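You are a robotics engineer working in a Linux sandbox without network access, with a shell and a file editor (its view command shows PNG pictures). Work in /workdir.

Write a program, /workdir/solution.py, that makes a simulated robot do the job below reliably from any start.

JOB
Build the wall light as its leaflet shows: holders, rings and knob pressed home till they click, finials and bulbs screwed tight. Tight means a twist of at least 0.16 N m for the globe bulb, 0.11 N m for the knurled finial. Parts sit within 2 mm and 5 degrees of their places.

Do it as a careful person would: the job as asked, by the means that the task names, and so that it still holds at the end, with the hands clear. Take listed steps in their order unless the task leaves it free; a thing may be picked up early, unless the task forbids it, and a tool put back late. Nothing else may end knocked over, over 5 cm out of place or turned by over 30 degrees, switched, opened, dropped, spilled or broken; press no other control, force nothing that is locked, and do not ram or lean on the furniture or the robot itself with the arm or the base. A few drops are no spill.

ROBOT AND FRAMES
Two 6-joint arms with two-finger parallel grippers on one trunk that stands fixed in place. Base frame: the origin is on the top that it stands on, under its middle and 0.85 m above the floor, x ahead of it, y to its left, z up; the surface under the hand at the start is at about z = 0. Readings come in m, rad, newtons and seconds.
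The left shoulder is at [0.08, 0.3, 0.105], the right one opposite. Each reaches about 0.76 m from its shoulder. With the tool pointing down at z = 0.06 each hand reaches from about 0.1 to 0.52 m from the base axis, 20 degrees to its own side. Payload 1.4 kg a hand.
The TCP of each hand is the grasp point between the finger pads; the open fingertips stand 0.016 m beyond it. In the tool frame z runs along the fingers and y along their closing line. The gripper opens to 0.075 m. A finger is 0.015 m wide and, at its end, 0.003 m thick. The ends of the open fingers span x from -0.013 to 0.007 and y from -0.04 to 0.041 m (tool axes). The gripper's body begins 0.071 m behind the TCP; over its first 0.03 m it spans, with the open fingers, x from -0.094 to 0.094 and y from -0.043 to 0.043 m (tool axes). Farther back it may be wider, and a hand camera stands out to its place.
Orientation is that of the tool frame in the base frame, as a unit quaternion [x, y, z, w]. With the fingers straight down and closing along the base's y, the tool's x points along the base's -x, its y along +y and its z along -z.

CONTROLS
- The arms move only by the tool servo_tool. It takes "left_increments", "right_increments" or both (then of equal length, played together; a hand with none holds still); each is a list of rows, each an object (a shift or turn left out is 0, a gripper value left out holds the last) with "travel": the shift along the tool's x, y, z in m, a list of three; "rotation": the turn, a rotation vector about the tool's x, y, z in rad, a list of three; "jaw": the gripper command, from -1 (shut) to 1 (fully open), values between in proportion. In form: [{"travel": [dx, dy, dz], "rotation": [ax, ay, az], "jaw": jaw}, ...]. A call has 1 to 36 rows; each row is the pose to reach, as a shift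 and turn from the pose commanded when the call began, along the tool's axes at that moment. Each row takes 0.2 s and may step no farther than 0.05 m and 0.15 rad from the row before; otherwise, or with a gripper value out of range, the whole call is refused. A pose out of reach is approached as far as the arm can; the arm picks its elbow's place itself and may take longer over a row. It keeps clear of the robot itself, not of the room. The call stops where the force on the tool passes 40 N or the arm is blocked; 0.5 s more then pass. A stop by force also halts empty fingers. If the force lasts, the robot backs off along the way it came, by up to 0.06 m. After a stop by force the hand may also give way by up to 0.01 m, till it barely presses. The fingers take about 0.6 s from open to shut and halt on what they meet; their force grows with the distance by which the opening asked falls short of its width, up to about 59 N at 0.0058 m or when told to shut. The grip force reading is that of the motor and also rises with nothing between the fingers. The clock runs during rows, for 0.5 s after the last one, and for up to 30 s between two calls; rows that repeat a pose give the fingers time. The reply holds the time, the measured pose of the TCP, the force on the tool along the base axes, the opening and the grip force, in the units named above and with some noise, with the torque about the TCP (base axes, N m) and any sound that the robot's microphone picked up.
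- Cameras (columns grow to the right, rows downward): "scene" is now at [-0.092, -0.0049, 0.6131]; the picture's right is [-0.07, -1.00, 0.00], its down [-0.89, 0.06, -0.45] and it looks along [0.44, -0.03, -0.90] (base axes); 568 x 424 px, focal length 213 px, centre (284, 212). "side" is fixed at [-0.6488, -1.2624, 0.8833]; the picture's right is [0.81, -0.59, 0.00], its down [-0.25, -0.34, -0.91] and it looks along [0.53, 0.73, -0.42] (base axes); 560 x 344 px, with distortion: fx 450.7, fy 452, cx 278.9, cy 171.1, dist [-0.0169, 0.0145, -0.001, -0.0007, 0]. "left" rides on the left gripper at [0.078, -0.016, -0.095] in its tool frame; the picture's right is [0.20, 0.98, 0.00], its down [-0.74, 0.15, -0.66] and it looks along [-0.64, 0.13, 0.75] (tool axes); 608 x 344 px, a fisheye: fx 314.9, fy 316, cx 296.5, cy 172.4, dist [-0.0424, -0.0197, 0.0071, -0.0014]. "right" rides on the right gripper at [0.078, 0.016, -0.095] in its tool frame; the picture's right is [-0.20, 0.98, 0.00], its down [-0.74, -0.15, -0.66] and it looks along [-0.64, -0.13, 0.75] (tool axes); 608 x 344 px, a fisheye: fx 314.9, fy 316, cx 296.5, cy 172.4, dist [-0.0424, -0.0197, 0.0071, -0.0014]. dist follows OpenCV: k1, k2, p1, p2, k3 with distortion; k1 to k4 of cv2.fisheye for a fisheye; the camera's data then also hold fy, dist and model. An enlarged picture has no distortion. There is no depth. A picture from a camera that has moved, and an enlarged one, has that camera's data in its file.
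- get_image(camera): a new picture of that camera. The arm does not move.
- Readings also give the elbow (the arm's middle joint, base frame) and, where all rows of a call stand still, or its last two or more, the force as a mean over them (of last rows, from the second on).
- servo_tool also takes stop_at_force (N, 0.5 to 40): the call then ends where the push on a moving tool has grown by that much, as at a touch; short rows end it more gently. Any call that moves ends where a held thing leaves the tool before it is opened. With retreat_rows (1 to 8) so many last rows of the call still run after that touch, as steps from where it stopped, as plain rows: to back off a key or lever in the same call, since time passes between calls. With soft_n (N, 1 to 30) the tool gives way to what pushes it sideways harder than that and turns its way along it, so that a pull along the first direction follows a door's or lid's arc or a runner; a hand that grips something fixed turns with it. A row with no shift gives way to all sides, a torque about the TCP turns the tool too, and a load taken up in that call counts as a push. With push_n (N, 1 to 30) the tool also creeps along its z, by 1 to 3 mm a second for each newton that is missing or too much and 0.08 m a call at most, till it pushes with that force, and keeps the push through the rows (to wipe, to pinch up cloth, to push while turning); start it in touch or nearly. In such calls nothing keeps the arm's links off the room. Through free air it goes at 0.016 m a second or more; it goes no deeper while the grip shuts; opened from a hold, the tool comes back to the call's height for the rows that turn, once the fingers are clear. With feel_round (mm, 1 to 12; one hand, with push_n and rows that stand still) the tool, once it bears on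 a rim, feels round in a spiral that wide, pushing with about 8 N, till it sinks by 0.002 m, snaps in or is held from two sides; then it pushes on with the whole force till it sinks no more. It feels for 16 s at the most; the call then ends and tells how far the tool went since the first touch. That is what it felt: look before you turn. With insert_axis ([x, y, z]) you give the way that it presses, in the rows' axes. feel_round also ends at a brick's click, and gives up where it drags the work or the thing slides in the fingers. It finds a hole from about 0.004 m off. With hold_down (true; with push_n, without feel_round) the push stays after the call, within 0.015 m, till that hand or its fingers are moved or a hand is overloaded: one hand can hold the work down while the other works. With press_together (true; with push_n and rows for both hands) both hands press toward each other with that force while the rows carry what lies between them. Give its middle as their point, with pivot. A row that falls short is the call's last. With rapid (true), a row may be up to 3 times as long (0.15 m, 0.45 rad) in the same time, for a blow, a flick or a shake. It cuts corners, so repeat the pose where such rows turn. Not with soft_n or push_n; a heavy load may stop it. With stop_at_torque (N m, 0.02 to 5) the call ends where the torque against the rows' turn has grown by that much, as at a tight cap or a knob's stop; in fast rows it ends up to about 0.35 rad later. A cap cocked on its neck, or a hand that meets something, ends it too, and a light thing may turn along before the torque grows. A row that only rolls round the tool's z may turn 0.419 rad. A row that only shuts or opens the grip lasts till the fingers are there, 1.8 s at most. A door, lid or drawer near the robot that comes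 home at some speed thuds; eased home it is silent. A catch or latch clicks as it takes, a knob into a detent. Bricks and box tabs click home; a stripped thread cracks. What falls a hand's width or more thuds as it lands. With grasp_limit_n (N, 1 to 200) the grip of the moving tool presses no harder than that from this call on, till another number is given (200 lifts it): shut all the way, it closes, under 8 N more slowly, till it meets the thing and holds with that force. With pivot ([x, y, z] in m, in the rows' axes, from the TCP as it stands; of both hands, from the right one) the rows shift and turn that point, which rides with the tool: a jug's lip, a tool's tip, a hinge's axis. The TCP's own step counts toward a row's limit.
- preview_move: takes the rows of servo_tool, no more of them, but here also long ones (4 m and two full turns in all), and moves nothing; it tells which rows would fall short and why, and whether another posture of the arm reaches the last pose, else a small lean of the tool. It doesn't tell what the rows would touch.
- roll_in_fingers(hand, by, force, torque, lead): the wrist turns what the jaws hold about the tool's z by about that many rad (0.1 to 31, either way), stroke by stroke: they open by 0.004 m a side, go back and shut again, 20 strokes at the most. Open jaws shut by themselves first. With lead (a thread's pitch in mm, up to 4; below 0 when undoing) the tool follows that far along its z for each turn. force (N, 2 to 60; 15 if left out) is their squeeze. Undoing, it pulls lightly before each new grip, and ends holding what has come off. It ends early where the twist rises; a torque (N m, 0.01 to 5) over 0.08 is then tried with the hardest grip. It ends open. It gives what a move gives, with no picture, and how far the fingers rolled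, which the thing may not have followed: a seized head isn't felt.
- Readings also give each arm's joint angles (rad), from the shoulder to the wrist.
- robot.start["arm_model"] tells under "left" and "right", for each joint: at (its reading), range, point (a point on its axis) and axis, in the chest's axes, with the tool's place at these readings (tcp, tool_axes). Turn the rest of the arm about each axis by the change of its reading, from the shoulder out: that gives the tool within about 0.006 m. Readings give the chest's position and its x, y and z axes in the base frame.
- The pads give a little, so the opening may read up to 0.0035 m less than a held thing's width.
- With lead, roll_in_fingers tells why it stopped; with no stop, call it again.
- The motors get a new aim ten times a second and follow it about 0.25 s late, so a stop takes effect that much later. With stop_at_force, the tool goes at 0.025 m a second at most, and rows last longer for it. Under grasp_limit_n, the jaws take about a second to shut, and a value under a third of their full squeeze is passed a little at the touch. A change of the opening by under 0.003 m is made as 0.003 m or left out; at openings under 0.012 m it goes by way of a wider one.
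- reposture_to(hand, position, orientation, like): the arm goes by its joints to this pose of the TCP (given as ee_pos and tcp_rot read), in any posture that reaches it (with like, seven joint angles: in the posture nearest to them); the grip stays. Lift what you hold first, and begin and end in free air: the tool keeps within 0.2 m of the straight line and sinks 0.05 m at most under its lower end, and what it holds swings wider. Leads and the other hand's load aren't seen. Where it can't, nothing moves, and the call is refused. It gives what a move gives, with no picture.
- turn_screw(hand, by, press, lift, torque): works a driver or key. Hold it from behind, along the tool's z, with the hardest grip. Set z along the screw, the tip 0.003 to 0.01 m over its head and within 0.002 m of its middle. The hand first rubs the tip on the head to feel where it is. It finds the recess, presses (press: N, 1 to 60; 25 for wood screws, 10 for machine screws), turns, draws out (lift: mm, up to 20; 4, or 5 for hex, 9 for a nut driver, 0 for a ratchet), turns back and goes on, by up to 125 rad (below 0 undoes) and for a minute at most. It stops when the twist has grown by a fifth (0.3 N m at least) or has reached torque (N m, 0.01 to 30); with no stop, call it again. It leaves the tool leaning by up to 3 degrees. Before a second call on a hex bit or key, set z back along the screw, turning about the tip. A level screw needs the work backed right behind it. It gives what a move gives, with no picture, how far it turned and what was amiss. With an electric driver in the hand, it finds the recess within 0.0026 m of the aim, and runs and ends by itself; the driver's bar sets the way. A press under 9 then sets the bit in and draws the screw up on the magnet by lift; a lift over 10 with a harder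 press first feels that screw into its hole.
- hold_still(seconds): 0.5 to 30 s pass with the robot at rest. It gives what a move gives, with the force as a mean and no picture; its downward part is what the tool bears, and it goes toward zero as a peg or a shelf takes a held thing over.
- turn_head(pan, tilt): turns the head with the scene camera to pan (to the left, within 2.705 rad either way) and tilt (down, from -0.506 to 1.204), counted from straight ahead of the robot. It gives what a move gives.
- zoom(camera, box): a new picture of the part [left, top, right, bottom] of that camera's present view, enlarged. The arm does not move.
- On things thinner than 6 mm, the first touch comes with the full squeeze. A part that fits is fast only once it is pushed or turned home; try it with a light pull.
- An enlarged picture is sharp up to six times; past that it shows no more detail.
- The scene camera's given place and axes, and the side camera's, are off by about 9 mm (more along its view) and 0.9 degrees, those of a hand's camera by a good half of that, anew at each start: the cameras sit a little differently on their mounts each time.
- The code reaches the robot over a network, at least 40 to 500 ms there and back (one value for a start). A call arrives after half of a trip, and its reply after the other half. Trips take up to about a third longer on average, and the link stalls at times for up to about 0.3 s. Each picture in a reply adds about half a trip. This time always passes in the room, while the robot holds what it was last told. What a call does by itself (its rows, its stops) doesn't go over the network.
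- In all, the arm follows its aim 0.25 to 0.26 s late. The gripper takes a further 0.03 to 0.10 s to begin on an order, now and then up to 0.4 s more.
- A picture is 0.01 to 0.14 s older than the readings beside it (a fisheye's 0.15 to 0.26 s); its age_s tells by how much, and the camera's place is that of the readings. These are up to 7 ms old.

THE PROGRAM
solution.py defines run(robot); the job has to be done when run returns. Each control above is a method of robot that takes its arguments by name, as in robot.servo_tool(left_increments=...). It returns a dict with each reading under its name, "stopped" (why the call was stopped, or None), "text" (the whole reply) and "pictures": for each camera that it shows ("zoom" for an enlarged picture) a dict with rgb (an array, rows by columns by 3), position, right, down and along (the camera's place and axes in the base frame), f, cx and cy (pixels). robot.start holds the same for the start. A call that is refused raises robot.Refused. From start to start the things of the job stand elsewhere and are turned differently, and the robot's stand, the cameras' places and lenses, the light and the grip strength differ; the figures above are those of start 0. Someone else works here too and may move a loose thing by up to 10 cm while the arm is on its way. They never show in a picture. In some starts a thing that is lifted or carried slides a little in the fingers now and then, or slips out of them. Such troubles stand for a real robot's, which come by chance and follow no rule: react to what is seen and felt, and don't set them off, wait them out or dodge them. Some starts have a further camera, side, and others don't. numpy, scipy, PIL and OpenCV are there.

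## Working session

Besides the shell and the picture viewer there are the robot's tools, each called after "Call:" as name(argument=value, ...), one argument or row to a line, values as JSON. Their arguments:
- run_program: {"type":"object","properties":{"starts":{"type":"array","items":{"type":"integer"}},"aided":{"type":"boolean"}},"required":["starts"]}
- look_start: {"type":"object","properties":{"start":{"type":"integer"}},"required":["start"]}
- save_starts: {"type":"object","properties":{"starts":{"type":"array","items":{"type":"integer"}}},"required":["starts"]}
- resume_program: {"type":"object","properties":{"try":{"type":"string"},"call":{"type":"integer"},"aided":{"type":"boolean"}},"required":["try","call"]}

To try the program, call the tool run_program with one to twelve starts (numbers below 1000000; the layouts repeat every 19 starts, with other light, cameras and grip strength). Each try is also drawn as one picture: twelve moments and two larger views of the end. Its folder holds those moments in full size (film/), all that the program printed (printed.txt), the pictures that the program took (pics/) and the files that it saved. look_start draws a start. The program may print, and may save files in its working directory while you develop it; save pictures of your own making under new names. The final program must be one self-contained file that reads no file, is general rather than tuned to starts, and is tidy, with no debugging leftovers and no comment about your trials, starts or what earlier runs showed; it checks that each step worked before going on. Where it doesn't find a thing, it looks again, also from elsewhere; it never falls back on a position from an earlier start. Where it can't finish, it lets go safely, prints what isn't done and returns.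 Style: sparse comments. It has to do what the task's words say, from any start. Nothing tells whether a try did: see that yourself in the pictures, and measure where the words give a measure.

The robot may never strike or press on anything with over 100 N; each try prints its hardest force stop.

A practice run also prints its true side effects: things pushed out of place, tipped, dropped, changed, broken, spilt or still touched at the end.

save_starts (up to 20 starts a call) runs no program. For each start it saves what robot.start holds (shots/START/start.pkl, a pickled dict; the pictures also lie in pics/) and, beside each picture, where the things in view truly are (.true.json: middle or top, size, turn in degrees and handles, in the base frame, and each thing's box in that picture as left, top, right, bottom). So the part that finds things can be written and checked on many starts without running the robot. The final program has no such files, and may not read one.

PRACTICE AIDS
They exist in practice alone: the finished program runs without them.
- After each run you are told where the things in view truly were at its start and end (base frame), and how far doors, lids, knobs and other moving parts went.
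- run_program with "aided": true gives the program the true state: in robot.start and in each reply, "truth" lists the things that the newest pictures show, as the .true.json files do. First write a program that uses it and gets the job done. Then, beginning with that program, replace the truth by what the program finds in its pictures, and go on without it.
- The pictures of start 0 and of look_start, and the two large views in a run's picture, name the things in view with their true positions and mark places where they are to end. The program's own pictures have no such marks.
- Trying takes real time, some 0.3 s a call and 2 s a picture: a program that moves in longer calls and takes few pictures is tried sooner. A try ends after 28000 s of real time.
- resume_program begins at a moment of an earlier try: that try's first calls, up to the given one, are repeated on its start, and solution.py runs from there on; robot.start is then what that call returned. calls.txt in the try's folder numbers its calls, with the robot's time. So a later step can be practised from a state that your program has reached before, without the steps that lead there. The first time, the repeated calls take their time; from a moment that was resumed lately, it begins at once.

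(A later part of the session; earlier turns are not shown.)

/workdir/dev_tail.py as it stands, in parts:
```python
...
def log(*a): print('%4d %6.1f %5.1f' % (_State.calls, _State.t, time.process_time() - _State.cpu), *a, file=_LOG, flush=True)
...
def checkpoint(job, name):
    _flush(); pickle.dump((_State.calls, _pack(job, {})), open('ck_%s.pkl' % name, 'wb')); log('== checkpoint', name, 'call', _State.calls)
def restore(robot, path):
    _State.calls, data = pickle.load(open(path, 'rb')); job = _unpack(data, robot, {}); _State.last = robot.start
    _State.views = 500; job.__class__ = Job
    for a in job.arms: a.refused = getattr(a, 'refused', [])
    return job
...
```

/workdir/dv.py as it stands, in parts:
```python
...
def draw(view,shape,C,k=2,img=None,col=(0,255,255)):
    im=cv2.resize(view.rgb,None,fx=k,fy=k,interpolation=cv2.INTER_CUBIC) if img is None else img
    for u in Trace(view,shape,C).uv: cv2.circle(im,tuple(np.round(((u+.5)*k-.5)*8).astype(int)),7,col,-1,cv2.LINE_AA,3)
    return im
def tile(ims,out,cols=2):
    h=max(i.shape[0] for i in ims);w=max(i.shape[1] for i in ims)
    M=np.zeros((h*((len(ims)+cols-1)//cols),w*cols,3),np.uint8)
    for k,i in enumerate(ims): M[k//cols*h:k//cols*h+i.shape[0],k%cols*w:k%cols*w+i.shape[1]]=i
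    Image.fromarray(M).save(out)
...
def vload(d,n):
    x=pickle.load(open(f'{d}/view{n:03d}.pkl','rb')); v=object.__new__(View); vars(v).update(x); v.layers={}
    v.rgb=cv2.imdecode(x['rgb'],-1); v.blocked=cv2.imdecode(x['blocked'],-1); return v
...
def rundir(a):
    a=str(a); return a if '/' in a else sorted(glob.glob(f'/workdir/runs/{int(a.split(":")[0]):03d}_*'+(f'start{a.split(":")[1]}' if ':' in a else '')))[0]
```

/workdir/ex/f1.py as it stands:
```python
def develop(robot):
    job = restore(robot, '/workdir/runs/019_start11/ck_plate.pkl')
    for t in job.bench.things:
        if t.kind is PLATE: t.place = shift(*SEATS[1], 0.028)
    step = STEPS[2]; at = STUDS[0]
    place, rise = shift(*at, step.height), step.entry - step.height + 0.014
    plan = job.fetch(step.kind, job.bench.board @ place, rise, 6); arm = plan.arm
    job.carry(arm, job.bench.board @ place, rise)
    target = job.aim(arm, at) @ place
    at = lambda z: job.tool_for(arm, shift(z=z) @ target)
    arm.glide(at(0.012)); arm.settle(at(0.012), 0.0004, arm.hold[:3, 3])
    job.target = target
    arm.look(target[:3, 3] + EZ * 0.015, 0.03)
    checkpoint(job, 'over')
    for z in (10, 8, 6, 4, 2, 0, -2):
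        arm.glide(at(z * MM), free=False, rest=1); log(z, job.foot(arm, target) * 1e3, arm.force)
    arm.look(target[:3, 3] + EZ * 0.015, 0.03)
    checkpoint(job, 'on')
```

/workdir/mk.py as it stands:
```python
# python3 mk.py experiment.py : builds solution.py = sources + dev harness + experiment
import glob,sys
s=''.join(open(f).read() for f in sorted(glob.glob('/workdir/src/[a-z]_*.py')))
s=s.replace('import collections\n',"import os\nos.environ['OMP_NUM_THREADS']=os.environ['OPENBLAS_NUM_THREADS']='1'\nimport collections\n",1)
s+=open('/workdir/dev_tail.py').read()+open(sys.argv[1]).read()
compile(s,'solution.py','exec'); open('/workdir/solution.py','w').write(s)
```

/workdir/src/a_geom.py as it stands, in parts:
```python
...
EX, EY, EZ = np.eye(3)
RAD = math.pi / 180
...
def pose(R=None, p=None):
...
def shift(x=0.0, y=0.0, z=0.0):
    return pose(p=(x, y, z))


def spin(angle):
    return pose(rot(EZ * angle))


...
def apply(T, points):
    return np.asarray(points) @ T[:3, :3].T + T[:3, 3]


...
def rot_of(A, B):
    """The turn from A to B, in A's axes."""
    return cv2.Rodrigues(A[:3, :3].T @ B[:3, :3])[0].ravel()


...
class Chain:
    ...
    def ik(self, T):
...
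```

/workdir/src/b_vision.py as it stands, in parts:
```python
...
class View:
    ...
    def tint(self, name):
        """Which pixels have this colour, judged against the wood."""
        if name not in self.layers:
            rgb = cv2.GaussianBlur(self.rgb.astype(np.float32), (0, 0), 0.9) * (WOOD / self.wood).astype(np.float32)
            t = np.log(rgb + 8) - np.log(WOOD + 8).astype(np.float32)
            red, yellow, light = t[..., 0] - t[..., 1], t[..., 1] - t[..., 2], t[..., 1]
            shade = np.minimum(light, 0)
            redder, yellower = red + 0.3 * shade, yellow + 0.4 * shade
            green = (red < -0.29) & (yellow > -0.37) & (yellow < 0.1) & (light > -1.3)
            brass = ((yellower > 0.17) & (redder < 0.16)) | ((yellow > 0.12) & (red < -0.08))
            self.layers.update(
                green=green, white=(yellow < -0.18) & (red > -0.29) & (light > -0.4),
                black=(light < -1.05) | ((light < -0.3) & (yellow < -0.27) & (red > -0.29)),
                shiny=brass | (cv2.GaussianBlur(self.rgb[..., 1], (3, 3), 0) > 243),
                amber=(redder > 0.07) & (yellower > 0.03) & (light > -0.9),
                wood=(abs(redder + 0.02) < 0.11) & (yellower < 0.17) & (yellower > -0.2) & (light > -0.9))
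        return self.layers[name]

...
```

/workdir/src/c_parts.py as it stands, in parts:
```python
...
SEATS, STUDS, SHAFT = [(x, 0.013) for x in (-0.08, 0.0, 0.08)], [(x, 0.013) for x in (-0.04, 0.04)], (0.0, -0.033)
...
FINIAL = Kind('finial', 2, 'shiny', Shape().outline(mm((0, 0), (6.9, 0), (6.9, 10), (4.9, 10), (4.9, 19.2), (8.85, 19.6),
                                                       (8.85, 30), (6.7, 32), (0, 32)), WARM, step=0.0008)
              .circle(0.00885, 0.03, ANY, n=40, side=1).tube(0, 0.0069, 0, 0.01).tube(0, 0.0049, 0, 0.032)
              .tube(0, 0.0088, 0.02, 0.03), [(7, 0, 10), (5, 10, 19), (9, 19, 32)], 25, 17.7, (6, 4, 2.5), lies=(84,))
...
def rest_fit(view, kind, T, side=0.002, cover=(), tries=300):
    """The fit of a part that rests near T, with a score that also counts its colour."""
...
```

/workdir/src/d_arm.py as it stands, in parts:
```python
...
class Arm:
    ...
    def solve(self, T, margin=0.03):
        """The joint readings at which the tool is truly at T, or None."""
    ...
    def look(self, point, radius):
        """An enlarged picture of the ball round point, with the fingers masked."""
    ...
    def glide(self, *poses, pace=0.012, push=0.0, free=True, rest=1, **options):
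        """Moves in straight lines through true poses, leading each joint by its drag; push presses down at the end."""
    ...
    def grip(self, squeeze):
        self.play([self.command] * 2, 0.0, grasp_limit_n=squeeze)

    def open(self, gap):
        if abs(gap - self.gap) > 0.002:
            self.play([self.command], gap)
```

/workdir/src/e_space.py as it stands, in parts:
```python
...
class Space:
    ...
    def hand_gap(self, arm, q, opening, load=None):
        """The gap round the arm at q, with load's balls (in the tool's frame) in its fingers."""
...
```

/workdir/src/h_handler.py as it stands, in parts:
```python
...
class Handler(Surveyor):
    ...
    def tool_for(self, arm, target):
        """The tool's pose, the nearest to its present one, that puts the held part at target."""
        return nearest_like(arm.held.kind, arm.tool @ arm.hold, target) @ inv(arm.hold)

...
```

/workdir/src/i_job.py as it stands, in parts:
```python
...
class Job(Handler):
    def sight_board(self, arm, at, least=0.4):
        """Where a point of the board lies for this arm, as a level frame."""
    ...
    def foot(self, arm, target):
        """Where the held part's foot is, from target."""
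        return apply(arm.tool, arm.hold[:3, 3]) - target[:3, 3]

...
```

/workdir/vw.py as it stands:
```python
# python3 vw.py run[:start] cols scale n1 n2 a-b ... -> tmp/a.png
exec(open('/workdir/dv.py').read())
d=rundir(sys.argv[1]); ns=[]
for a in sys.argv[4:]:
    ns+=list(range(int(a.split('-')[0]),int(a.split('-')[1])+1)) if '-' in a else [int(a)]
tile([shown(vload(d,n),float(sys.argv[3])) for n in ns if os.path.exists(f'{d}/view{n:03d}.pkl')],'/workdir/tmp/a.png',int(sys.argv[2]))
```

Call:
resume_program(
  try="019_start11",
  call=271,
)

```text
start 11: the program ran to its end; ended at 539 s after 63 calls; force stops 0; side effects: none; picture: runs/020_start11/film.png
truly, at the start (base frame, m): light backboard middle [0.283, 0.189, 0.027], turned 37.0 degrees; rosette middle [0.305, 0.405, 0.011], turned -90.0 degrees; amber shade middle [0.238, -0.024, 0.012], turned -90.0 degrees; rosette middle [0.305, 0.483, 0.011], turned -90.0 degrees; amber shade middle [0.243, -0.125, 0.012], turned -5.0 degrees; rosette middle [0.305, 0.561, 0.011], turned -90.0 degrees; amber shade middle [0.238, -0.2, 0.012], turned -90.0 degrees; cover plate middle [0.408, 0.49, 0.013], turned -90.0 degrees; lamp holder middle [0.106, 0.531, 0.013], turned -166.0 degrees; shade ring middle [0.318, -0.024, 0.013], turned -90.0 degrees; globe bulb middle [0.377, -0.002, 0.028], turned -86.0 degrees; lamp holder middle [0.077, 0.599, 0.013], turned -41.0 degrees; shade ring middle [0.311, -0.118, 0.013], turned 96.0 degrees; globe bulb middle [0.396, -0.108, 0.042], turned -90.0 degrees; lamp holder middle [0.235, 0.518, 0.031], turned -90.0 degrees; shade ring middle [0.318, -0.184, 0.013], turned -90.0 degrees
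truly, at the end (base frame, m): light backboard middle [0.283, 0.189, 0.027], turned 37.0 degrees; rosette middle [0.305, 0.405, 0.011], turned -90.0 degrees; amber shade middle [0.238, -0.024, 0.012], turned -90.0 degrees; rosette middle [0.305, 0.483, 0.011], turned -90.0 degrees; amber shade middle [0.243, -0.125, 0.012], turned -5.0 degrees; rosette middle [0.305, 0.561, 0.011], turned -90.0 degrees; amber shade middle [0.238, -0.2, 0.012], turned -90.0 degrees; cover plate middle [0.275, 0.199, 0.036], turned -143.0 degrees; lamp holder middle [0.212, 0.15, 0.048], turned 113.0 degrees; shade ring middle [0.318, -0.024, 0.013], turned -90.0 degrees; globe bulb middle [0.377, -0.002, 0.028], turned -86.0 degrees; lamp holder middle [0.339, 0.248, 0.048], turned 173.0 degrees; shade ring middle [0.311, -0.118, 0.013], turned 96.0 degrees; globe bulb middle [0.396, -0.108, 0.042], turned -90.0 degrees; lamp holder middle [0.275, 0.199, 0.048], turned -158.0 degrees; shade ring middle [0.318, -0.184, 0.013], turned -90.0 degrees
Traceback (most recent call last):
  File "solution.py", line 1963, in run
    develop(robot)
    ~~~~~~~^^^^^^^
  File "solution.py", line 1974, in develop
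    plan = job.fetch(step.kind, job.bench.board @ place, rise, 6); arm = plan.arm
  File "solution.py", line 1767, in fetch
    raise Trouble(f'the {kind.name} will not come to hand')
<run_path>.Trouble: the finial will not come to hand
```

```bash
cd /workdir && cut -c1-220 runs/020_start11/log.txt | head -60
```

```text
 271    0.0   2.3 plan finial left  cost 1.75 [263.98 592.24  14.77] lean -48 0.7774617997057911 0.0337 0.588677396237557 0.0337 [120.  591.6   0. ]
 273  456.2   2.8 refind finial [np.float64(0.65), np.float64(0.67)] [ 0.04 -1.54 -1.91] [-0.97 -0.23  0.09] True
 275  460.5   3.0 refind finial [np.float64(0.65)] [-0.16  1.4   1.26] [-0.97 -0.24  0.1 ] True
 280  466.9   3.1 at part None [0.2  0.11 1.62] [0.4 1.2 3.3]
 282  469.4   3.1 gripped 0.0167 28.6 [ 0.78  1.38 -0.32]
 285  476.6   3.2 held finial 0.61 39 [-1.14 -0.15 -0.33  2.13  0.3   2.36]
 288  480.9   3.2 set down [-0.08  0.31  0.16] [ 0.1 -2.1  1.6]
 290  483.6   3.3 plan finial left direct cost 0.09 [119.91 591.95  25.  ] lean 0 0.003715073647236342 0.0337 0.0871916487820972 0.0337 [230.4  182.52  44.  ]
 292  487.6   3.7 refind finial [np.float64(0.43), np.float64(0.43)] [ 0.47 -0.69  0.94] [ 0. -0.  1.] True
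 294  490.0   4.0 plan finial left direct cost 0.09 [122.25 593.5   23.18] lean 0 0.0042504826721629085 0.0337 0.0871916487820972 0.0337 [230.4  182.52  44.  ]
 296  492.4   4.5 refind finial [np.float64(0.35), np.float64(0.41)] [-1.86 -1.7   1.92] [0. 0. 1.] True
 298  494.9   4.8 plan finial left direct cost 0.09 [121.94 593.57  22.85] lean 0 0.004135431737359314 0.0337 0.0871916487820972 0.0337 [230.4  182.52  44.  ]
 300  497.2   5.3 refind finial [np.float64(0.38), np.float64(0.41)] [-1.38 -1.55  2.28] [0. 0. 1.] True
 302  499.7   5.6 plan finial left direct cost 0.09 [121.99 593.44  23.06] lean 0 0.0041918485701856285 0.0337 0.0871916487820972 0.0337 [230.4  182.52  44.  ]
 304  502.0   6.0 refind finial [np.float64(0.38), np.float64(0.41)] [-1.48 -1.51  1.74] [0. 0. 1.] True
 306  504.5   6.3 plan finial left direct cost 0.09 [121.88 593.4   23.2 ] lean 0 0.004148582843798057 0.0337 0.0871916487820972 0.0337 [230.4  182.52  44.  ]
 308  506.8   6.8 refind finial [np.float64(0.38), np.float64(0.37)] [-1.49 -1.64  1.85] [0. 0. 1.] True
 310  509.2   7.0 plan finial left direct cost 0.09 [122.11 593.46  22.9 ] lean 0 0.004205131877227266 0.0337 0.0871916487820972 0.0337 [230.4  182.52  44.  ]
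 312  511.5   7.5 refind finial [np.float64(0.36), np.float64(0.37)] [-1.7  -1.63  2.41] [0. 0. 1.] True
 314  514.0   7.8 plan finial left direct cost 0.09 [122.11 593.32  23.08] lean 0 0.004206522713620069 0.0337 0.0871916487820972 0.0337 [230.4  182.52  44.  ]
 316  516.8   8.2 refind finial [np.float64(0.4), np.float64(0.4)] [-1.63 -1.42  2.29] [0. 0. 1.] True
 318  519.3   8.6 plan finial left direct cost 0.09 [122.11 593.48  23.12] lean 0 0.004187444187359127 0.0337 0.0871916487820972 0.0337 [230.4  182.52  44.  ]
 320  521.6   9.0 refind finial [np.float64(0.37), np.float64(0.37)] [-1.61 -1.37  1.7 ] [0. 0. 1.] True
 322  524.1   9.3 plan finial left direct cost 0.09 [122.11 593.36  22.99] lean 0 0.00420232925120983 0.0337 0.0871916487820972 0.0337 [230.4  182.52  44.  ]
 324  526.4   9.7 refind finial [np.float64(0.38), np.float64(0.38)] [-1.35 -1.36  2.06] [ 0. -0.  1.] True
 326  528.9  10.0 plan finial left direct cost 0.09 [121.98 593.58  23.04] lean 0 0.004165366363728725 0.0337 0.0871916487820972 0.0337 [230.4  182.52  44.  ]
 328  531.2  10.5 refind finial [np.float64(0.37), np.float64(0.43)] [-1.53 -1.66  2.17] [0. 0. 1.] True
 330  533.7  10.8 plan finial left direct cost 0.09 [121.95 593.42  22.81] lean 0 0.004156322072864481 0.0337 0.0871916487820972 0.0337 [230.4  182.52  44.  ]
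 332  536.0  11.2 refind finial [np.float64(0.42), np.float64(0.44)] [-1.66 -1.41  2.11] [0. 0. 1.] True
 334  538.5  11.5 Traceback (most recent call last):
  File "solution.py", line 1963, in run
    develop(robot)
    ~~~~~~~^^^^^^^
  File "solution.py", line 1974, in develop
    plan = job.fetch(step.kind, job.bench.board @ place, rise, 6); arm = plan.arm
  File "solution.py", line 1767, in fetch
    raise Trouble(f'the {kind.name} will not come to hand')
<run_path>.Trouble: the finial will not come to hand

 334  538.5  11.5 end
```

```bash
cd /workdir && cat > t_f.py <<'E'
exec(open('/workdir/dv.py').read())
d=rundir(20); ims=[]
for n in (502,503,505):
    v=vload(d,n)
    if n==502:
        ims.append(cv2.resize(v.rgb,None,fx=1,fy=1)); continue
    f=rest_fit(v,FINIAL,shift(.1203,.5915,0),.003,tries=1500)
    print(f.quality,f.score,f.T[:3,3])
    ims.append(draw(v,FINIAL.shape,f.C,1))
    m=v.rgb.copy(); m[v.tint('shiny')]=(255,0,255); ims.append(m)
tile(ims,'tmp/a.png',3)
E
python3 t_f.py
```

```text
0.6196319018404908 0.42599693251533743 [0.1203 0.5913 0.0009]
0.6687116564417178 0.42351738241308795 [0.1203 0.5914 0.0009]
```

View /workdir/tmp/a.png

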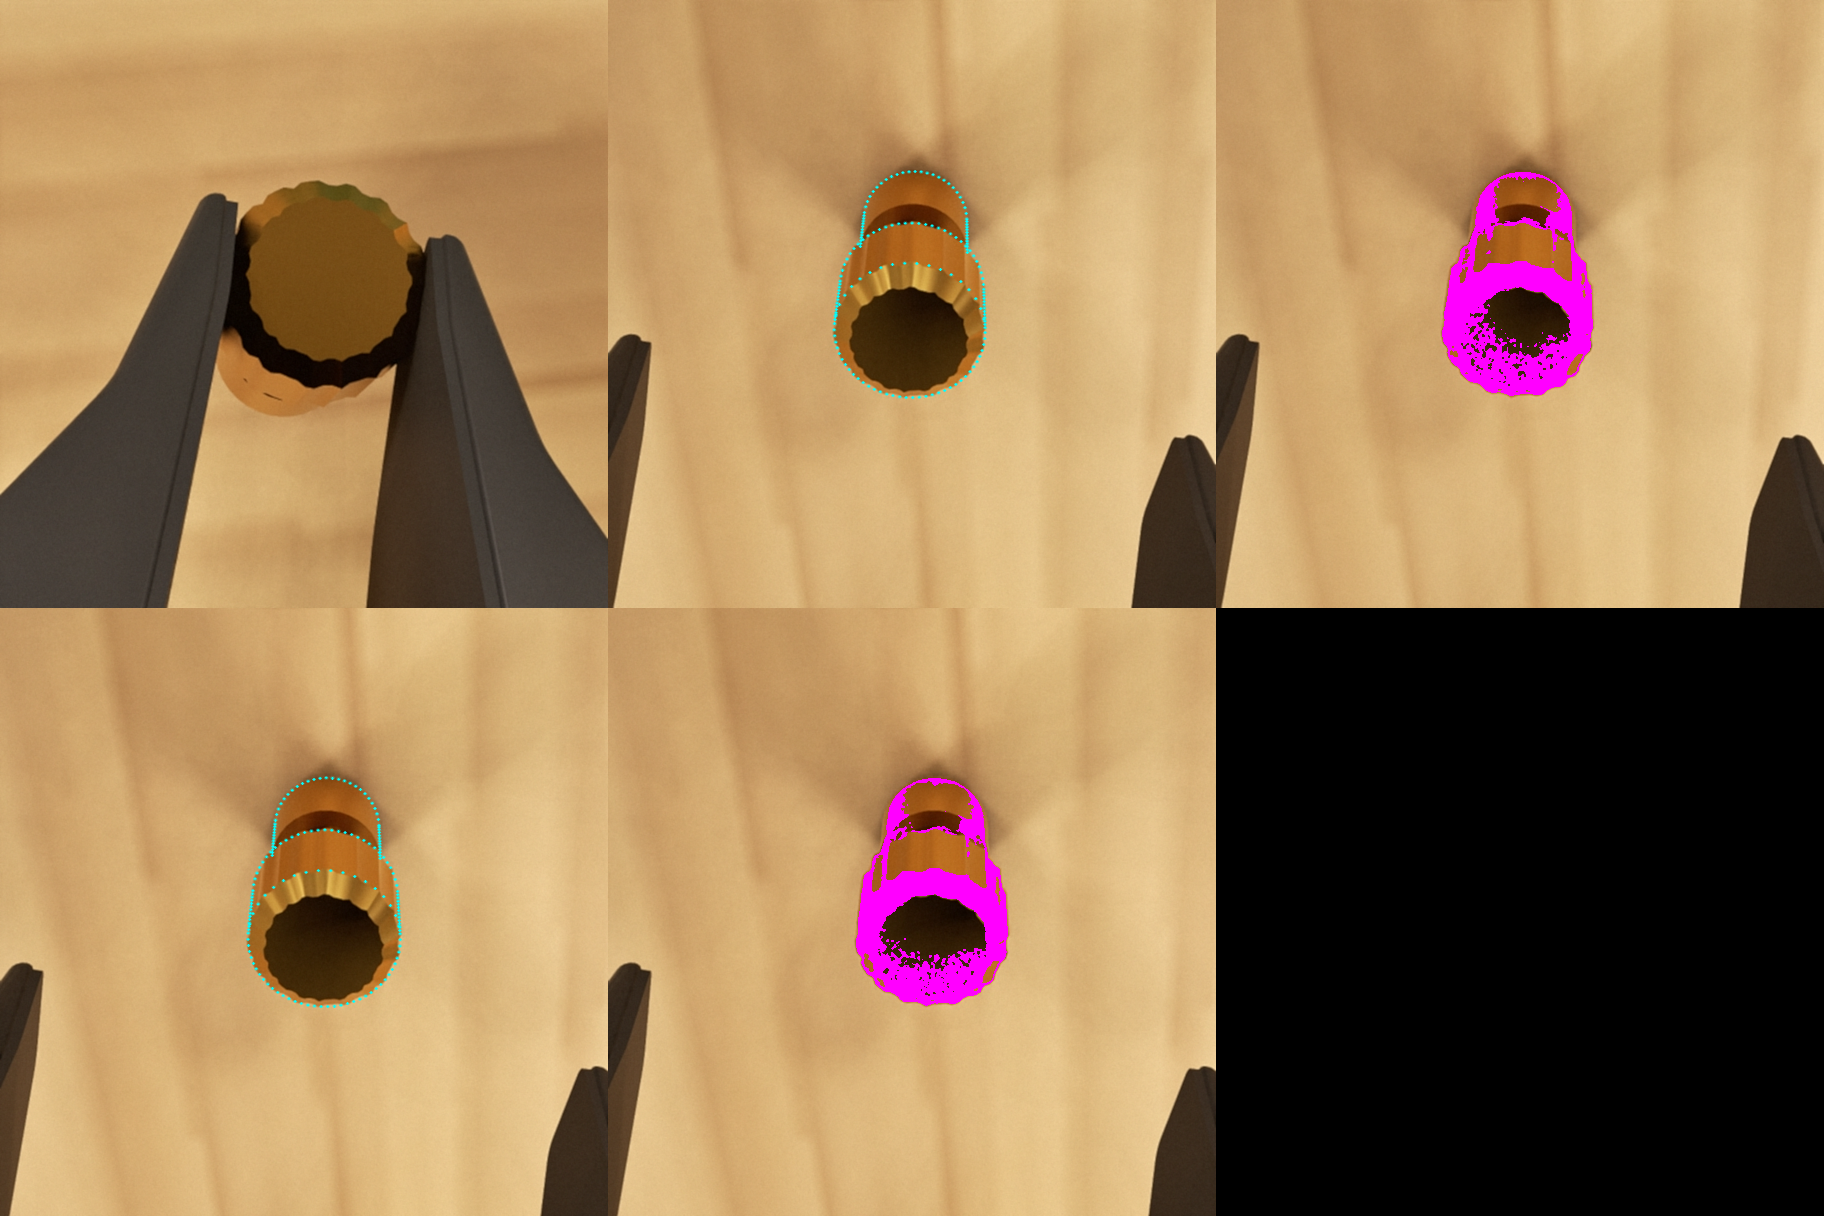

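```bash
cd /workdir && python3 - <<'E'
p='src/b_vision.py'; s=open(p).read()
s=s.replace("brass = ((yellower > 0.17) & (redder < 0.16)) | ((yellow > 0.12) & (red < -0.08))","brass = ((yellower > 0.17) & (redder < 0.16 + 0.3 * yellower)) | ((yellow > 0.12) & (red < -0.08)) | (yellow > 0.5)")
open(p,'w').write(s)
E
python3 t_f.py; python3 mk.py ex/f1.py
```

```text
0.6196319018404908 0.6196319018404908 [0.1203 0.5913 0.0009]
0.6687116564417178 0.6687116564417178 [0.1203 0.5914 0.0009]
```

Call:
resume_program(
  try="019_start11",
  call=271,
)

```text
start 11: the program ran to its end; ended at 515 s after 47 calls; force stops 0; side effects: vlight finial is still touched; picture: runs/021_start11/film.png
truly, at the start (base frame, m): light backboard middle [0.283, 0.189, 0.027], turned 37.0 degrees; rosette middle [0.305, 0.405, 0.011], turned -90.0 degrees; amber shade middle [0.238, -0.024, 0.012], turned -90.0 degrees; rosette middle [0.305, 0.483, 0.011], turned -90.0 degrees; amber shade middle [0.243, -0.125, 0.012], turned -5.0 degrees; rosette middle [0.305, 0.561, 0.011], turned -90.0 degrees; amber shade middle [0.238, -0.2, 0.012], turned -90.0 degrees; cover plate middle [0.408, 0.49, 0.013], turned -90.0 degrees; lamp holder middle [0.106, 0.531, 0.013], turned -166.0 degrees; shade ring middle [0.318, -0.024, 0.013], turned -90.0 degrees; globe bulb middle [0.377, -0.002, 0.028], turned -86.0 degrees; lamp holder middle [0.077, 0.599, 0.013], turned -41.0 degrees; shade ring middle [0.311, -0.118, 0.013], turned 96.0 degrees; globe bulb middle [0.396, -0.108, 0.042], turned -90.0 degrees; lamp holder middle [0.235, 0.518, 0.031], turned -90.0 degrees; shade ring middle [0.318, -0.184, 0.013], turned -90.0 degrees
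truly, at the end (base frame, m): light backboard middle [0.283, 0.189, 0.027], turned 37.0 degrees; rosette middle [0.305, 0.405, 0.011], turned -90.0 degrees; amber shade middle [0.238, -0.024, 0.012], turned -90.0 degrees; rosette middle [0.305, 0.483, 0.011], turned -90.0 degrees; amber shade middle [0.243, -0.125, 0.012], turned -5.0 degrees; rosette middle [0.305, 0.561, 0.011], turned -90.0 degrees; amber shade middle [0.238, -0.2, 0.012], turned -90.0 degrees; cover plate middle [0.275, 0.199, 0.036], turned -143.0 degrees; lamp holder middle [0.212, 0.15, 0.048], turned 113.0 degrees; shade ring middle [0.318, -0.024, 0.013], turned -90.0 degrees; globe bulb middle [0.377, -0.002, 0.028], turned -86.0 degrees; lamp holder middle [0.339, 0.248, 0.048], turned 173.0 degrees; shade ring middle [0.311, -0.118, 0.013], turned 96.0 degrees; globe bulb middle [0.396, -0.108, 0.042], turned -90.0 degrees; lamp holder middle [0.275, 0.199, 0.048], turned -158.0 degrees; shade ring middle [0.318, -0.184, 0.013], turned -90.0 degrees
```

```bash
cd /workdir && cut -c1-220 runs/021_start11/log.txt | head -60
```

```text
 271    0.0   2.1 plan finial left  cost 1.75 [263.98 592.24  14.77] lean -48 0.7774617997057911 0.0337 0.588677396237557 0.0337 [120.  591.6   0. ]
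 273  456.0   2.6 refind finial [np.float64(0.65), np.float64(0.67)] [-0.14 -1.16 -2.07] [-0.97 -0.23  0.08] True
 275  460.2   2.9 refind finial [np.float64(0.68)] [0.33 1.33 1.23] [-0.97 -0.24  0.09] True
 279  465.2   2.9 at part None [0.14 0.32 1.89] [ 0.1 -0.6  1.6]
 282  468.3   2.9 gripped 0.0167 28.6 [0.22 1.3  0.28]
 285  475.4   3.0 held finial 0.58 38 [-0.43 -0.14 -0.73  5.88 -5.82  6.49]
 288  479.7   3.0 set down [ 0.44 -0.12  0.35] [-0.7  0.1  1.5]
 290  482.4   3.1 plan finial left direct cost 0.09 [120.45 591.54  25.  ] lean 0 0.0039045898482891203 0.0337 0.0871916487820972 0.0337 [230.4  182.52  44.  ]
 292  486.4   3.3 refind finial [np.float64(0.63)] [ 0.39 -1.12  1.45] [ 0. -0.  1.] True
 299  493.6   3.4 at part None [-0.04  0.61  0.98] [ 0.3 -0.2  2.2]
 300  495.6   3.4 gripped 0.0167 28.3 [-0.3  -0.49 -1.32]
 303  503.8   5.9 held finial 0.66 60 [-2.28  0.02 -1.5   1.98  4.55 -0.01]
 304  503.8   6.1 board 0.74 359 [ 1.11 -0.14 -0.35  3.65 -1.81  1.63]
 310  508.5   6.2 == checkpoint over call 310
 311  509.6   6.2 10 [ 1.2   0.1  10.78] [ 2.7 -0.8  1.6]
 312  510.5   6.2 8 [0.9  0.14 9.44] [-0.3 -0.6  1.2]
 313  511.5   6.2 6 [ 0.35 -0.07  7.64] [-0.1 -0.2  0.8]
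 314  512.4   6.2 4 [-0.08 -0.14  6.13] [-0.5 -1.1  3.1]
 315  513.4   6.2 2 [ 0.13 -0.1   5.98] [ 1.2 -0.5  4.6]
 316  514.3   6.2 0 [ 0.01 -0.13  5.95] [ 2.  -0.7  6.5]
 317  515.3   6.2 -2 [ 0.08 -0.19  5.89] [ 2.1 -0.2  9.7]
 318  515.3   6.2 == checkpoint on call 318
 318  515.3   6.2 end
```

```bash
cd /workdir && ls runs/021_start11 | grep view | tail -3; python3 vw.py 21 4 0.6 504-507; cat > ex/f2.py <<'E'
def develop(robot):
    job = restore(robot, '/workdir/runs/021_start11/ck_on.pkl')
    arm = job.arms[0]; target = job.target
    kind = arm.held.kind
    about = lambda T, a: pose(p=target[:3, 3]) @ spin(a) @ pose(p=-target[:3, 3]) @ T
    arm.glide(arm.tool, free=False)
    space = job.bench.space(arm, [arm.held])
    tool = job.tool_for(arm, shift(z=job.foot(arm, target)[2]) @ target)
    ok = [a for a in range(-240, 241, 10) if arm.solve(about(tool, a * RAD), 0.05) is not None]
    log(ok, [round(space.hand_gap(arm, arm.solve(about(tool, a * RAD)), 0.027) * 1e3) for a in ok])
    a, total = 0, 0
    for stroke in range(7):
        while a - 30 >= max(ok[0], -100):
            a -= 30; total += 30
            z = job.foot(arm, target)[2]
            level = shift(z=z - apply(tool, arm.hold[:3, 3])[2] + target[2, 3] - 0.003) @ tool
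            s = arm.glide(about(level, (a + 15) * RAD), about(level, a * RAD), free=False, stop_at_torque=0.3)
            log(total, s, job.foot(arm, target) * 1e3, arm.force, arm.torque, arm.opening, 'yaw', rot_of(about(level, a * RAD), arm.tool) * 1e3)
            if s:
                arm.look(target[:3, 3] + EZ * 0.015, 0.03)
                return
        z = job.foot(arm, target)[2]
        level = shift(z=z - apply(tool, arm.hold[:3, 3])[2] + target[2, 3]) @ tool
        arm.glide(about(level, a * RAD), free=False)
        arm.open(0.027)
        back = min(ok[-1], 100)
        arm.glide(*[about(level, b * RAD) for b in np.linspace(a, back, 14)[1:]])
        log('back', job.foot(arm, target) * 1e3, arm.force, arm.torque)
        a = back
        arm.grip(30)
        log('grip', job.foot(arm, target) * 1e3, arm.force, arm.torque, arm.opening)
        checkpoint(job, 's%d' % stroke)
E
python3 mk.py ex/f2.py
```

```text
view505.pkl
view506.pkl
view507.pkl
```

View /workdir/tmp/a.png

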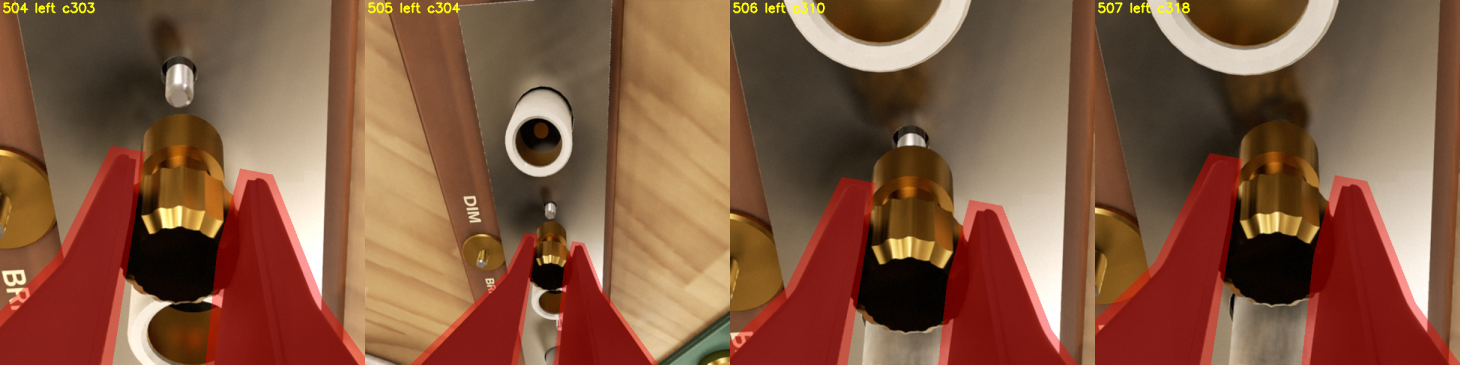

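Call:
resume_program(
  try="021_start11",
  call=318,
)

```text
start 11: the program ran to its end; ended at 526 s after 8 calls; force stops 0; side effects: vlight finial is still touched; picture: runs/022_start11/film.png
truly, at the start (base frame, m): light backboard middle [0.283, 0.189, 0.027], turned 37.0 degrees; rosette middle [0.305, 0.405, 0.011], turned -90.0 degrees; amber shade middle [0.238, -0.024, 0.012], turned -90.0 degrees; rosette middle [0.305, 0.483, 0.011], turned -90.0 degrees; amber shade middle [0.243, -0.125, 0.012], turned -5.0 degrees; rosette middle [0.305, 0.561, 0.011], turned -90.0 degrees; amber shade middle [0.238, -0.2, 0.012], turned -90.0 degrees; cover plate middle [0.408, 0.49, 0.013], turned -90.0 degrees; lamp holder middle [0.106, 0.531, 0.013], turned -166.0 degrees; shade ring middle [0.318, -0.024, 0.013], turned -90.0 degrees; globe bulb middle [0.377, -0.002, 0.028], turned -86.0 degrees; lamp holder middle [0.077, 0.599, 0.013], turned -41.0 degrees; shade ring middle [0.311, -0.118, 0.013], turned 96.0 degrees; globe bulb middle [0.396, -0.108, 0.042], turned -90.0 degrees; lamp holder middle [0.235, 0.518, 0.031], turned -90.0 degrees; shade ring middle [0.318, -0.184, 0.013], turned -90.0 degrees
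truly, at the end (base frame, m): light backboard middle [0.283, 0.189, 0.027], turned 37.0 degrees; rosette middle [0.305, 0.405, 0.011], turned -90.0 degrees; amber shade middle [0.238, -0.024, 0.012], turned -90.0 degrees; rosette middle [0.305, 0.483, 0.011], turned -90.0 degrees; amber shade middle [0.243, -0.125, 0.012], turned -5.0 degrees; rosette middle [0.305, 0.561, 0.011], turned -90.0 degrees; amber shade middle [0.238, -0.2, 0.012], turned -90.0 degrees; cover plate middle [0.275, 0.199, 0.036], turned -143.0 degrees; lamp holder middle [0.212, 0.15, 0.048], turned 113.0 degrees; shade ring middle [0.318, -0.024, 0.013], turned -90.0 degrees; globe bulb middle [0.377, -0.002, 0.028], turned -86.0 degrees; lamp holder middle [0.339, 0.248, 0.048], turned 173.0 degrees; shade ring middle [0.311, -0.118, 0.013], turned 96.0 degrees; globe bulb middle [0.396, -0.108, 0.042], turned -90.0 degrees; lamp holder middle [0.275, 0.199, 0.048], turned -158.0 degrees; shade ring middle [0.318, -0.184, 0.013], turned -90.0 degrees
```

```bash
cd /workdir && cut -c1-220 runs/022_start11/log.txt | head -80
```

```text
 319  516.3   0.1 [-180, -170, -160, -150, -140, -130, -120, -110, -100, -90, -80, -70, -60, -50, -40, -30, -20, -10, 0, 10, 20, 30, 40, 50, 60, 180, 190, 200, 210, 220, 230, 240] [14, 16, 17, 15, 13, 11, 10, 8, 7, 8, 9,
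 320  518.3   0.1 30 None [-0.8  -0.13  5.69] [-2.3  1.8  0. ] [-0.06 -0.1   0.04] 0.0167 yaw [-3.16 -3.34 -6.38]
 321  520.3   0.1 60 None [-0.79 -0.03  5.87] [-2.1  3.2 -0.4] [-0.12  0.    0.06] 0.0167 yaw [-3.28 -4.07 -8.5 ]
 322  522.2   0.1 90 None [-0.44 -0.22  5.47] [ 3.7 -2.2  2.9] [0.07 0.12 0.05] 0.0167 yaw [-2.    0.85 -5.36]
 324  524.2   0.1 back [-0.23  0.2   5.45] [-2.9  1.  -1.3] [ 0.01 -0.02  0.  ]
 325  525.5   0.1 grip [-0.35  0.27  5.48] [-2.8  1.4 -0.1] [ 0.   -0.02  0.05] 0.0167
 325  525.5   0.1 == checkpoint s0 call 325
 325  525.5   0.1 120 out of reach [-0.35  0.27  5.48] [-2.8  1.4 -0.1] [ 0.   -0.02  0.05] 0.0167 yaw [  17.37   -6.42 2790.35]
 326  525.5   0.2 end
```

```bash
cd /workdir && sed -i 's/max(ok\[0\], -100)/-165/; s/back = min(ok\[-1\], 100)/back = 45/; s/log(ok, \[round.*//' ex/f2.py && python3 mk.py ex/f2.py
```

```text
(no output)
```

Call:
resume_program(
  try="021_start11",
  call=318,
)

```text
start 11: the program ran to its end; ended at 678 s after 76 calls; force stops 0; side effects: vlight finial is still touched; picture: runs/023_start11/film.png
truly, at the start (base frame, m): light backboard middle [0.283, 0.189, 0.027], turned 37.0 degrees; rosette middle [0.305, 0.405, 0.011], turned -90.0 degrees; amber shade middle [0.238, -0.024, 0.012], turned -90.0 degrees; rosette middle [0.305, 0.483, 0.011], turned -90.0 degrees; amber shade middle [0.243, -0.125, 0.012], turned -5.0 degrees; rosette middle [0.305, 0.561, 0.011], turned -90.0 degrees; amber shade middle [0.238, -0.2, 0.012], turned -90.0 degrees; cover plate middle [0.408, 0.49, 0.013], turned -90.0 degrees; lamp holder middle [0.106, 0.531, 0.013], turned -166.0 degrees; shade ring middle [0.318, -0.024, 0.013], turned -90.0 degrees; globe bulb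 middle [0.377, -0.002, 0.028], turned -86.0 degrees; lamp holder middle [0.077, 0.599, 0.013], turned -41.0 degrees; shade ring middle [0.311, -0.118, 0.013], turned 96.0 degrees; globe bulb middle [0.396, -0.108, 0.042], turned -90.0 degrees; lamp holder middle [0.235, 0.518, 0.031], turned -90.0 degrees; shade ring middle [0.318, -0.184, 0.013], turned -90.0 degrees
truly, at the end (base frame, m): light backboard middle [0.283, 0.189, 0.027], turned 37.0 degrees; rosette middle [0.305, 0.405, 0.011], turned -90.0 degrees; amber shade middle [0.238, -0.024, 0.012], turned -90.0 degrees; rosette middle [0.305, 0.483, 0.011], turned -90.0 degrees; amber shade middle [0.243, -0.125, 0.012], turned -5.0 degrees; rosette middle [0.305, 0.561, 0.011], turned -90.0 degrees; amber shade middle [0.238, -0.2, 0.012], turned -90.0 degrees; cover plate middle [0.275, 0.199, 0.036], turned -143.0 degrees; lamp holder middle [0.212, 0.15, 0.048], turned 113.0 degrees; shade ring middle [0.318, -0.024, 0.013], turned -90.0 degrees; globe bulb middle [0.377, -0.002, 0.028], turned -86.0 degrees; lamp holder middle [0.339, 0.248, 0.048], turned 173.0 degrees; shade ring middle [0.311, -0.118, 0.013], turned 96.0 degrees; globe bulb middle [0.396, -0.108, 0.042], turned -90.0 degrees; lamp holder middle [0.275, 0.199, 0.048], turned -158.0 degrees; shade ring middle [0.318, -0.184, 0.013], turned -90.0 degrees
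```

```bash
cd /workdir && cut -c1-220 runs/023_start11/log.txt | head -80
```

```text
 320  518.3   0.0 30 None [-0.58  0.04  5.7 ] [-2.   0.7  0. ] [ 0.14 -0.06  0.04] 0.0167 yaw [-0.22 -4.17 -8.43]
 321  520.3   0.0 60 None [-0.68  0.22  5.65] [-0.5  2.   1.1] [-0.11 -0.06  0.05] 0.0167 yaw [-5.16 -3.4  -4.87]
 322  522.2   0.1 90 None [-0.2  -0.05  5.46] [ 1.4 -0.6  1.2] [ 0.01 -0.09  0.05] 0.0167 yaw [-3.58  2.   -8.29]
 323  524.2   0.1 120 None [-0.32 -0.23  5.56] [ 2.4 -1.7  2.3] [0.13 0.12 0.06] 0.0167 yaw [ -5.54   2.56 -11.53]
 324  526.1   0.1 150 None [-0.04  0.45  5.53] [ 0.5 -1.9  3.4] [ 0.07 -0.03  0.04] 0.0167 yaw [-2.07  4.02 -7.81]
 327  534.2   0.1 back [ 1.01 -0.9   6.01] [ 1.6 -1.7  0.2] [-0.02 -0.02 -0.01]
 328  535.6   0.1 grip [-0.31 -0.36  6.32] [ 1.5 -2.6  0.9] [0.09 0.03 0.04] 0.0167
 328  535.6   0.1 == checkpoint s0 call 328
 329  537.6   0.1 180 None [-0.42 -0.28  6.26] [-1.   0.5  1.1] [0.1  0.09 0.01] 0.0167 yaw [ 5.15 -4.98 -9.66]
 330  539.5   0.1 210 None [-0.74 -0.03  6.16] [-2.5  1.9  1.2] [ 0.05 -0.12  0.04] 0.0167 yaw [ 1.95 -3.48 -6.95]
 331  541.5   0.1 240 None [-0.6  -0.    6.13] [-2.7  2.3  1. ] [-0.12 -0.09  0.01] 0.0167 yaw [ -3.59  -0.26 -12.08]
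 332  543.5   0.1 270 None [-0.65  0.32  5.57] [ 1.3 -0.6  2.1] [-0.04 -0.03  0.05] 0.0167 yaw [ -2.85   2.86 -18.1 ]
 333  545.5   0.2 300 None [-0.43  0.63  6.  ] [ 2.6 -0.4  2.1] [-0.05  0.11  0.08] 0.0167 yaw [ -8.36   0.67 -15.81]
 334  547.5   0.2 330 None [-0.22  0.12  5.73] [ 1.6 -2.4  3.3] [0.05 0.02 0.06] 0.0167 yaw [ -6.44   1.64 -10.63]
 335  549.4   0.2 360 None [0.26 1.13 5.73] [-0.4 -0.8  2. ] [-0.14 -0.08  0.04] 0.0167 yaw [ -0.77   4.4  -19.52]
 338  557.9   0.2 back [-0.12 -0.96  5.58] [ 1.5 -2.   1. ] [-0.03  0.   -0.03]
 339  559.3   0.2 grip [-1.01 -0.68  5.62] [ 0.1 -1.6  0.3] [-0.06 -0.09  0.  ] 0.0167
 339  559.3   0.2 == checkpoint s1 call 339
 340  561.3   0.2 390 None [-0.85 -0.46  5.41] [-2.   2.8  0. ] [-0.08 -0.08  0.05] 0.0167 yaw [-0.38 -0.27 -9.72]
 341  563.2   0.2 420 None [-1.16 -0.14  5.13] [-3.3  1.2  1.3] [-0.01 -0.22  0.05] 0.0167 yaw [ 1.8   0.45 -4.83]
 342  565.2   0.2 450 None [-0.99 -0.14  5.05] [0.  2.5 2.3] [0.01 0.08 0.04] 0.0167 yaw [  0.6    1.27 -12.02]
 343  567.2   0.2 480 None [-0.98  0.28  5.07] [ 2.5 -0.8  1.6] [0.01 0.02 0.09] 0.0167 yaw [ -2.76   2.79 -13.63]
 344  569.1   0.3 510 None [-0.69  0.75  4.94] [ 2.4 -1.5  3.6] [ 0.   -0.12  0.03] 0.0167 yaw [-3.17  3.57 -5.9 ]
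 345  571.1   0.3 540 None [-0.13  0.68  4.86] [ 2.9 -0.9  3.8] [0.08 0.03 0.07] 0.0167 yaw [ -5.07   6.86 -10.76]
 346  573.1   0.3 570 None [0.51 1.06 5.03] [ 1.9 -1.3  2.8] [-0.11  0.14  0.08] 0.0167 yaw [ -1.34   6.35 -15.76]
 349  581.4   0.3 back [-0.08 -0.37  5.31] [ 1.9 -1.2  1.1] [-0.04 -0.01 -0.04]
 350  582.7   0.3 grip [-0.47 -0.22  5.12] [ 2.  -1.6  0.9] [-0.01 -0.03 -0.02] 0.0169
 350  582.7   0.3 == checkpoint s2 call 350
 351  585.1   0.3 600 None [-0.36 -0.11  4.75] [-1.2  2.4  1.6] [-0.14  0.06  0.06] 0.0169 yaw [ 1.45 -5.98 -7.2 ]
 352  587.1   0.3 630 None [-0.34 -0.    4.52] [-0.4  1.8  2.2] [0.05 0.12 0.05] 0.0169 yaw [  2.26  -9.37 -10.94]
 353  589.0   0.3 660 None [-0.42 -0.09  4.53] [-2.3  3.  -0.1] [0.03 0.05 0.05] 0.0169 yaw [ -1.11  -6.53 -11.96]
 354  591.0   0.4 690 None [-0.31 -0.21  4.53] [1.4 0.6 1.1] [-0.15  0.02  0.1 ] 0.0169 yaw [ -4.01  -3.77 -13.52]
 355  593.0   0.4 720 None [-0.2  -0.02  4.44] [ 0.6 -0.7  2.1] [ 0.05 -0.14  0.02] 0.0169 yaw [ -3.72  -0.09 -15.81]
 356  594.9   0.4 750 None [-0.14  0.29  4.45] [ 0.5 -2.5  2.8] [ 0.03 -0.15  0.08] 0.0169 yaw [ -5.45  -0.   -10.61]
 357  596.9   0.4 780 None [0.13 0.67 4.21] [ 0.6 -1.   2.5] [-0.22 -0.06  0.04] 0.0169 yaw [ -3.39   4.86 -17.59]
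 360  605.1   0.4 back [ 0.33 -0.08  4.08] [ 1.8 -0.1  1.4] [-0.06 -0.04  0.  ]
 361  606.5   0.4 grip [-0.07  0.35  4.17] [ 3.1 -1.5  0.5] [0.1  0.07 0.01] 0.0167
 361  606.5   0.4 == checkpoint s3 call 361
 362  609.2   0.4 810 None [0.17 0.16 3.97] [-2.9  2.9  0.9] [-0.03 -0.15  0.07] 0.0167 yaw [-0.5  -3.65 -7.18]
 363  611.2   0.5 840 None [0.05 0.11 3.79] [-1.2  1.9  3.3] [0.06 0.04 0.02] 0.0167 yaw [  2.05  -5.45 -10.94]
 364  613.1   0.5 870 None [ 0.01 -0.45  3.62] [-2.4  2.1  1.3] [-0.08 -0.13  0.06] 0.0167 yaw [ 1.2  -5.07 -8.02]
 365  615.1   0.5 900 None [-0.19 -0.86  3.52] [ 1.7 -1.5  3. ] [ 0.05 -0.12  0.03] 0.0167 yaw [-1.38 -2.98 -9.04]
 366  617.1   0.5 930 None [-0.15 -0.79  3.48] [ 3.  -1.7  3.7] [ 0.09 -0.01  0.05] 0.0167 yaw [-3.51 -2.73 -8.59]
 367  619.0   0.5 960 None [-0.52 -0.46  3.72] [ 2.6 -1.1  4.3] [-0.12 -0.03  0.06] 0.0167 yaw [-3.67  1.06 -6.21]
 368  621.0   0.5 990 None [0.08 0.58 3.61] [ 2.  -1.9  2.7] [0.04 0.15 0.06] 0.0167 yaw [-7.1   4.68 -9.27]
 371  629.3   0.5 back [-0.15  0.18  3.04] [ 2.5 -1.3  1.2] [-0.03 -0.04 -0.03]
 372  630.8   0.5 grip [-0.38  0.53  3.21] [ 2.5 -1.   0.6] [ 0.04  0.08 -0.03] 0.0167
 372  630.8   0.5 == checkpoint s4 call 372
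 373  633.2   0.6 1020 None [0.25 0.39 3.03] [-2.   2.2  1.4] [-0.08 -0.08  0.07] 0.0167 yaw [ 4.52 -6.3  -9.67]
 374  635.2   0.6 1050 None [ 0.28 -0.15  2.76] [0.  1.5 2.1] [-0.14  0.04  0.08] 0.0167 yaw [-0.06 -3.54 -6.99]
 375  637.1   0.6 1080 None [ 0.35 -0.54  2.37] [-1.5  1.5  1.6] [0.01 0.04 0.03] 0.0167 yaw [ 2.23 -9.44 -5.61]
 376  639.1   0.6 1110 None [ 0.38 -0.92  2.34] [2.7 0.  3.9] [-0.04  0.01  0.08] 0.0167 yaw [-2.64 -5.8  -9.01]
 377  641.1   0.6 1140 None [-0.03 -0.83  2.45] [ 2.7 -2.1  3.5] [0.06 0.08 0.05] 0.0167 yaw [-8.82 -5.57 -5.7 ]
 378  643.0   0.6 1170 None [-0.59 -0.73  2.59] [ 2.4 -1.3  1.9] [0.02 0.24 0.07] 0.0167 yaw [-8.79 -2.16 -4.96]
 379  645.0   0.6 1200 None [0.04 0.26 2.41] [ 1.7 -2.5  4.1] [-0.09  0.08  0.08] 0.0167 yaw [-6.5   2.79 -9.26]
 382  653.1   0.6 back [ 0.15 -1.27  2.76] [ 1.9 -1.3  1.3] [-0.07  0.   -0.02]
 383  654.5   0.6 grip [-0.6  -0.83  2.7 ] [ 1.5 -2.   2. ] [ 0.13  0.08 -0.06] 0.0169
 383  654.5   0.6 == checkpoint s5 call 383
 384  656.4   0.7 1230 None [-0.97 -0.68  2.51] [-1.7  1.   1.1] [ 0.16 -0.02  0.07] 0.0169 yaw [ 1.81 -2.28 -5.25]
 385  658.4   0.7 1260 None [-1.31 -0.29  2.48] [-1.8  1.9  1.8] [0.05 0.11 0.06] 0.0169 yaw [ 3.99 -3.39 -8.91]
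 386  660.3   0.7 1290 None [-1.42 -0.06  2.16] [-1.3  2.   1.7] [ 0.04 -0.11 -0.01] 0.0169 yaw [ 2.51  0.49 -5.71]
 387  662.3   0.7 1320 None [-1.23  0.84  2.12] [ 1.9 -3.2  3. ] [0.05 0.06 0.06] 0.0169 yaw [-0.48 -0.89 -6.4 ]
 388  664.2   0.7 1350 None [-0.67  0.97  2.09] [ 2.4 -1.8  3.3] [0.03 0.22 0.12] 0.0169 yaw [-5.6   0.63 -0.19]
 389  666.2   0.7 1380 None [-0.03  0.89  2.2 ] [ 3.  -0.3  2.2] [-0.16 -0.11  0.06] 0.0169 yaw [-4.24  5.51 -5.18]
 390  668.2   0.7 1410 None [0.96 1.12 2.15] [ 1.2 -1.3  2.7] [-0.06  0.06  0.04] 0.0169 yaw [-7.11 10.25 -9.36]
 393  676.5   0.7 back [-0.89 -0.03  2.67] [ 1.1 -1.7  0.9] [-0.03 -0.03 -0.03]
 394  678.0   0.7 grip [-0.69  0.11  2.56] [-0.4  0.1  0.4] [-0.07 -0.05 -0.08] 0.0167
 394  678.0   0.7 == checkpoint s6 call 394
 394  678.0   0.7 end
```

```bash
cd /workdir && cat > ex/f3.py <<'E'
def develop(robot):
    job = restore(robot, '/workdir/runs/023_start11/ck_s6.pkl')
    arm = job.arms[0]; target = job.target
    about = lambda T, a: pose(p=target[:3, 3]) @ spin(a) @ pose(p=-target[:3, 3]) @ T
    tool = job.tool_for(arm, target)
    total = 1410
    for stroke in range(8):
        z = job.foot(arm, target)[2]
        level = shift(z=z - 0.002) @ tool
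        s = arm.glide(*[about(level, b * RAD) for b in np.linspace(0, -210, 15)[1:]], free=False, stop_at_torque=0.2)
        a = rot_of(tool, arm.tool)[2] % (2 * math.pi) / RAD
        total += a
        log(round(total), s, job.foot(arm, target) * 1e3, arm.force, arm.torque, arm.opening, 'yaw', a)
        if s:
            checkpoint(job, 'tight')
            arm.look(target[:3, 3] + EZ * 0.015, 0.03)
            job.sight_board(arm, STUDS[0])
            arm.grip(60)
            for k in range(1, 26):
                level = shift(z=job.foot(arm, target)[2] - 0.002) @ tool
                s = arm.glide(about(level, -(a + 2 * k) * RAD), free=False, rest=3)
                log(k, s, job.foot(arm, target) * 1e3, arm.force, arm.torque, arm.opening, 'yaw', (rot_of(tool, arm.tool)[2] % (2 * math.pi) / RAD - a), 'lag', (arm.chain.ik(arm.command) - arm.q)[5] * 1e3)
            job.sight_board(arm, STUDS[0])
            return
        level = shift(z=job.foot(arm, target)[2]) @ tool
        arm.open(0.027)
        arm.glide(*[about(level, b * RAD) for b in np.linspace(-a, 0, 14)[1:]])
        arm.grip(30)
        checkpoint(job, 's%d' % stroke)
E
python3 mk.py ex/f3.py
```

```text
(no output)
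```

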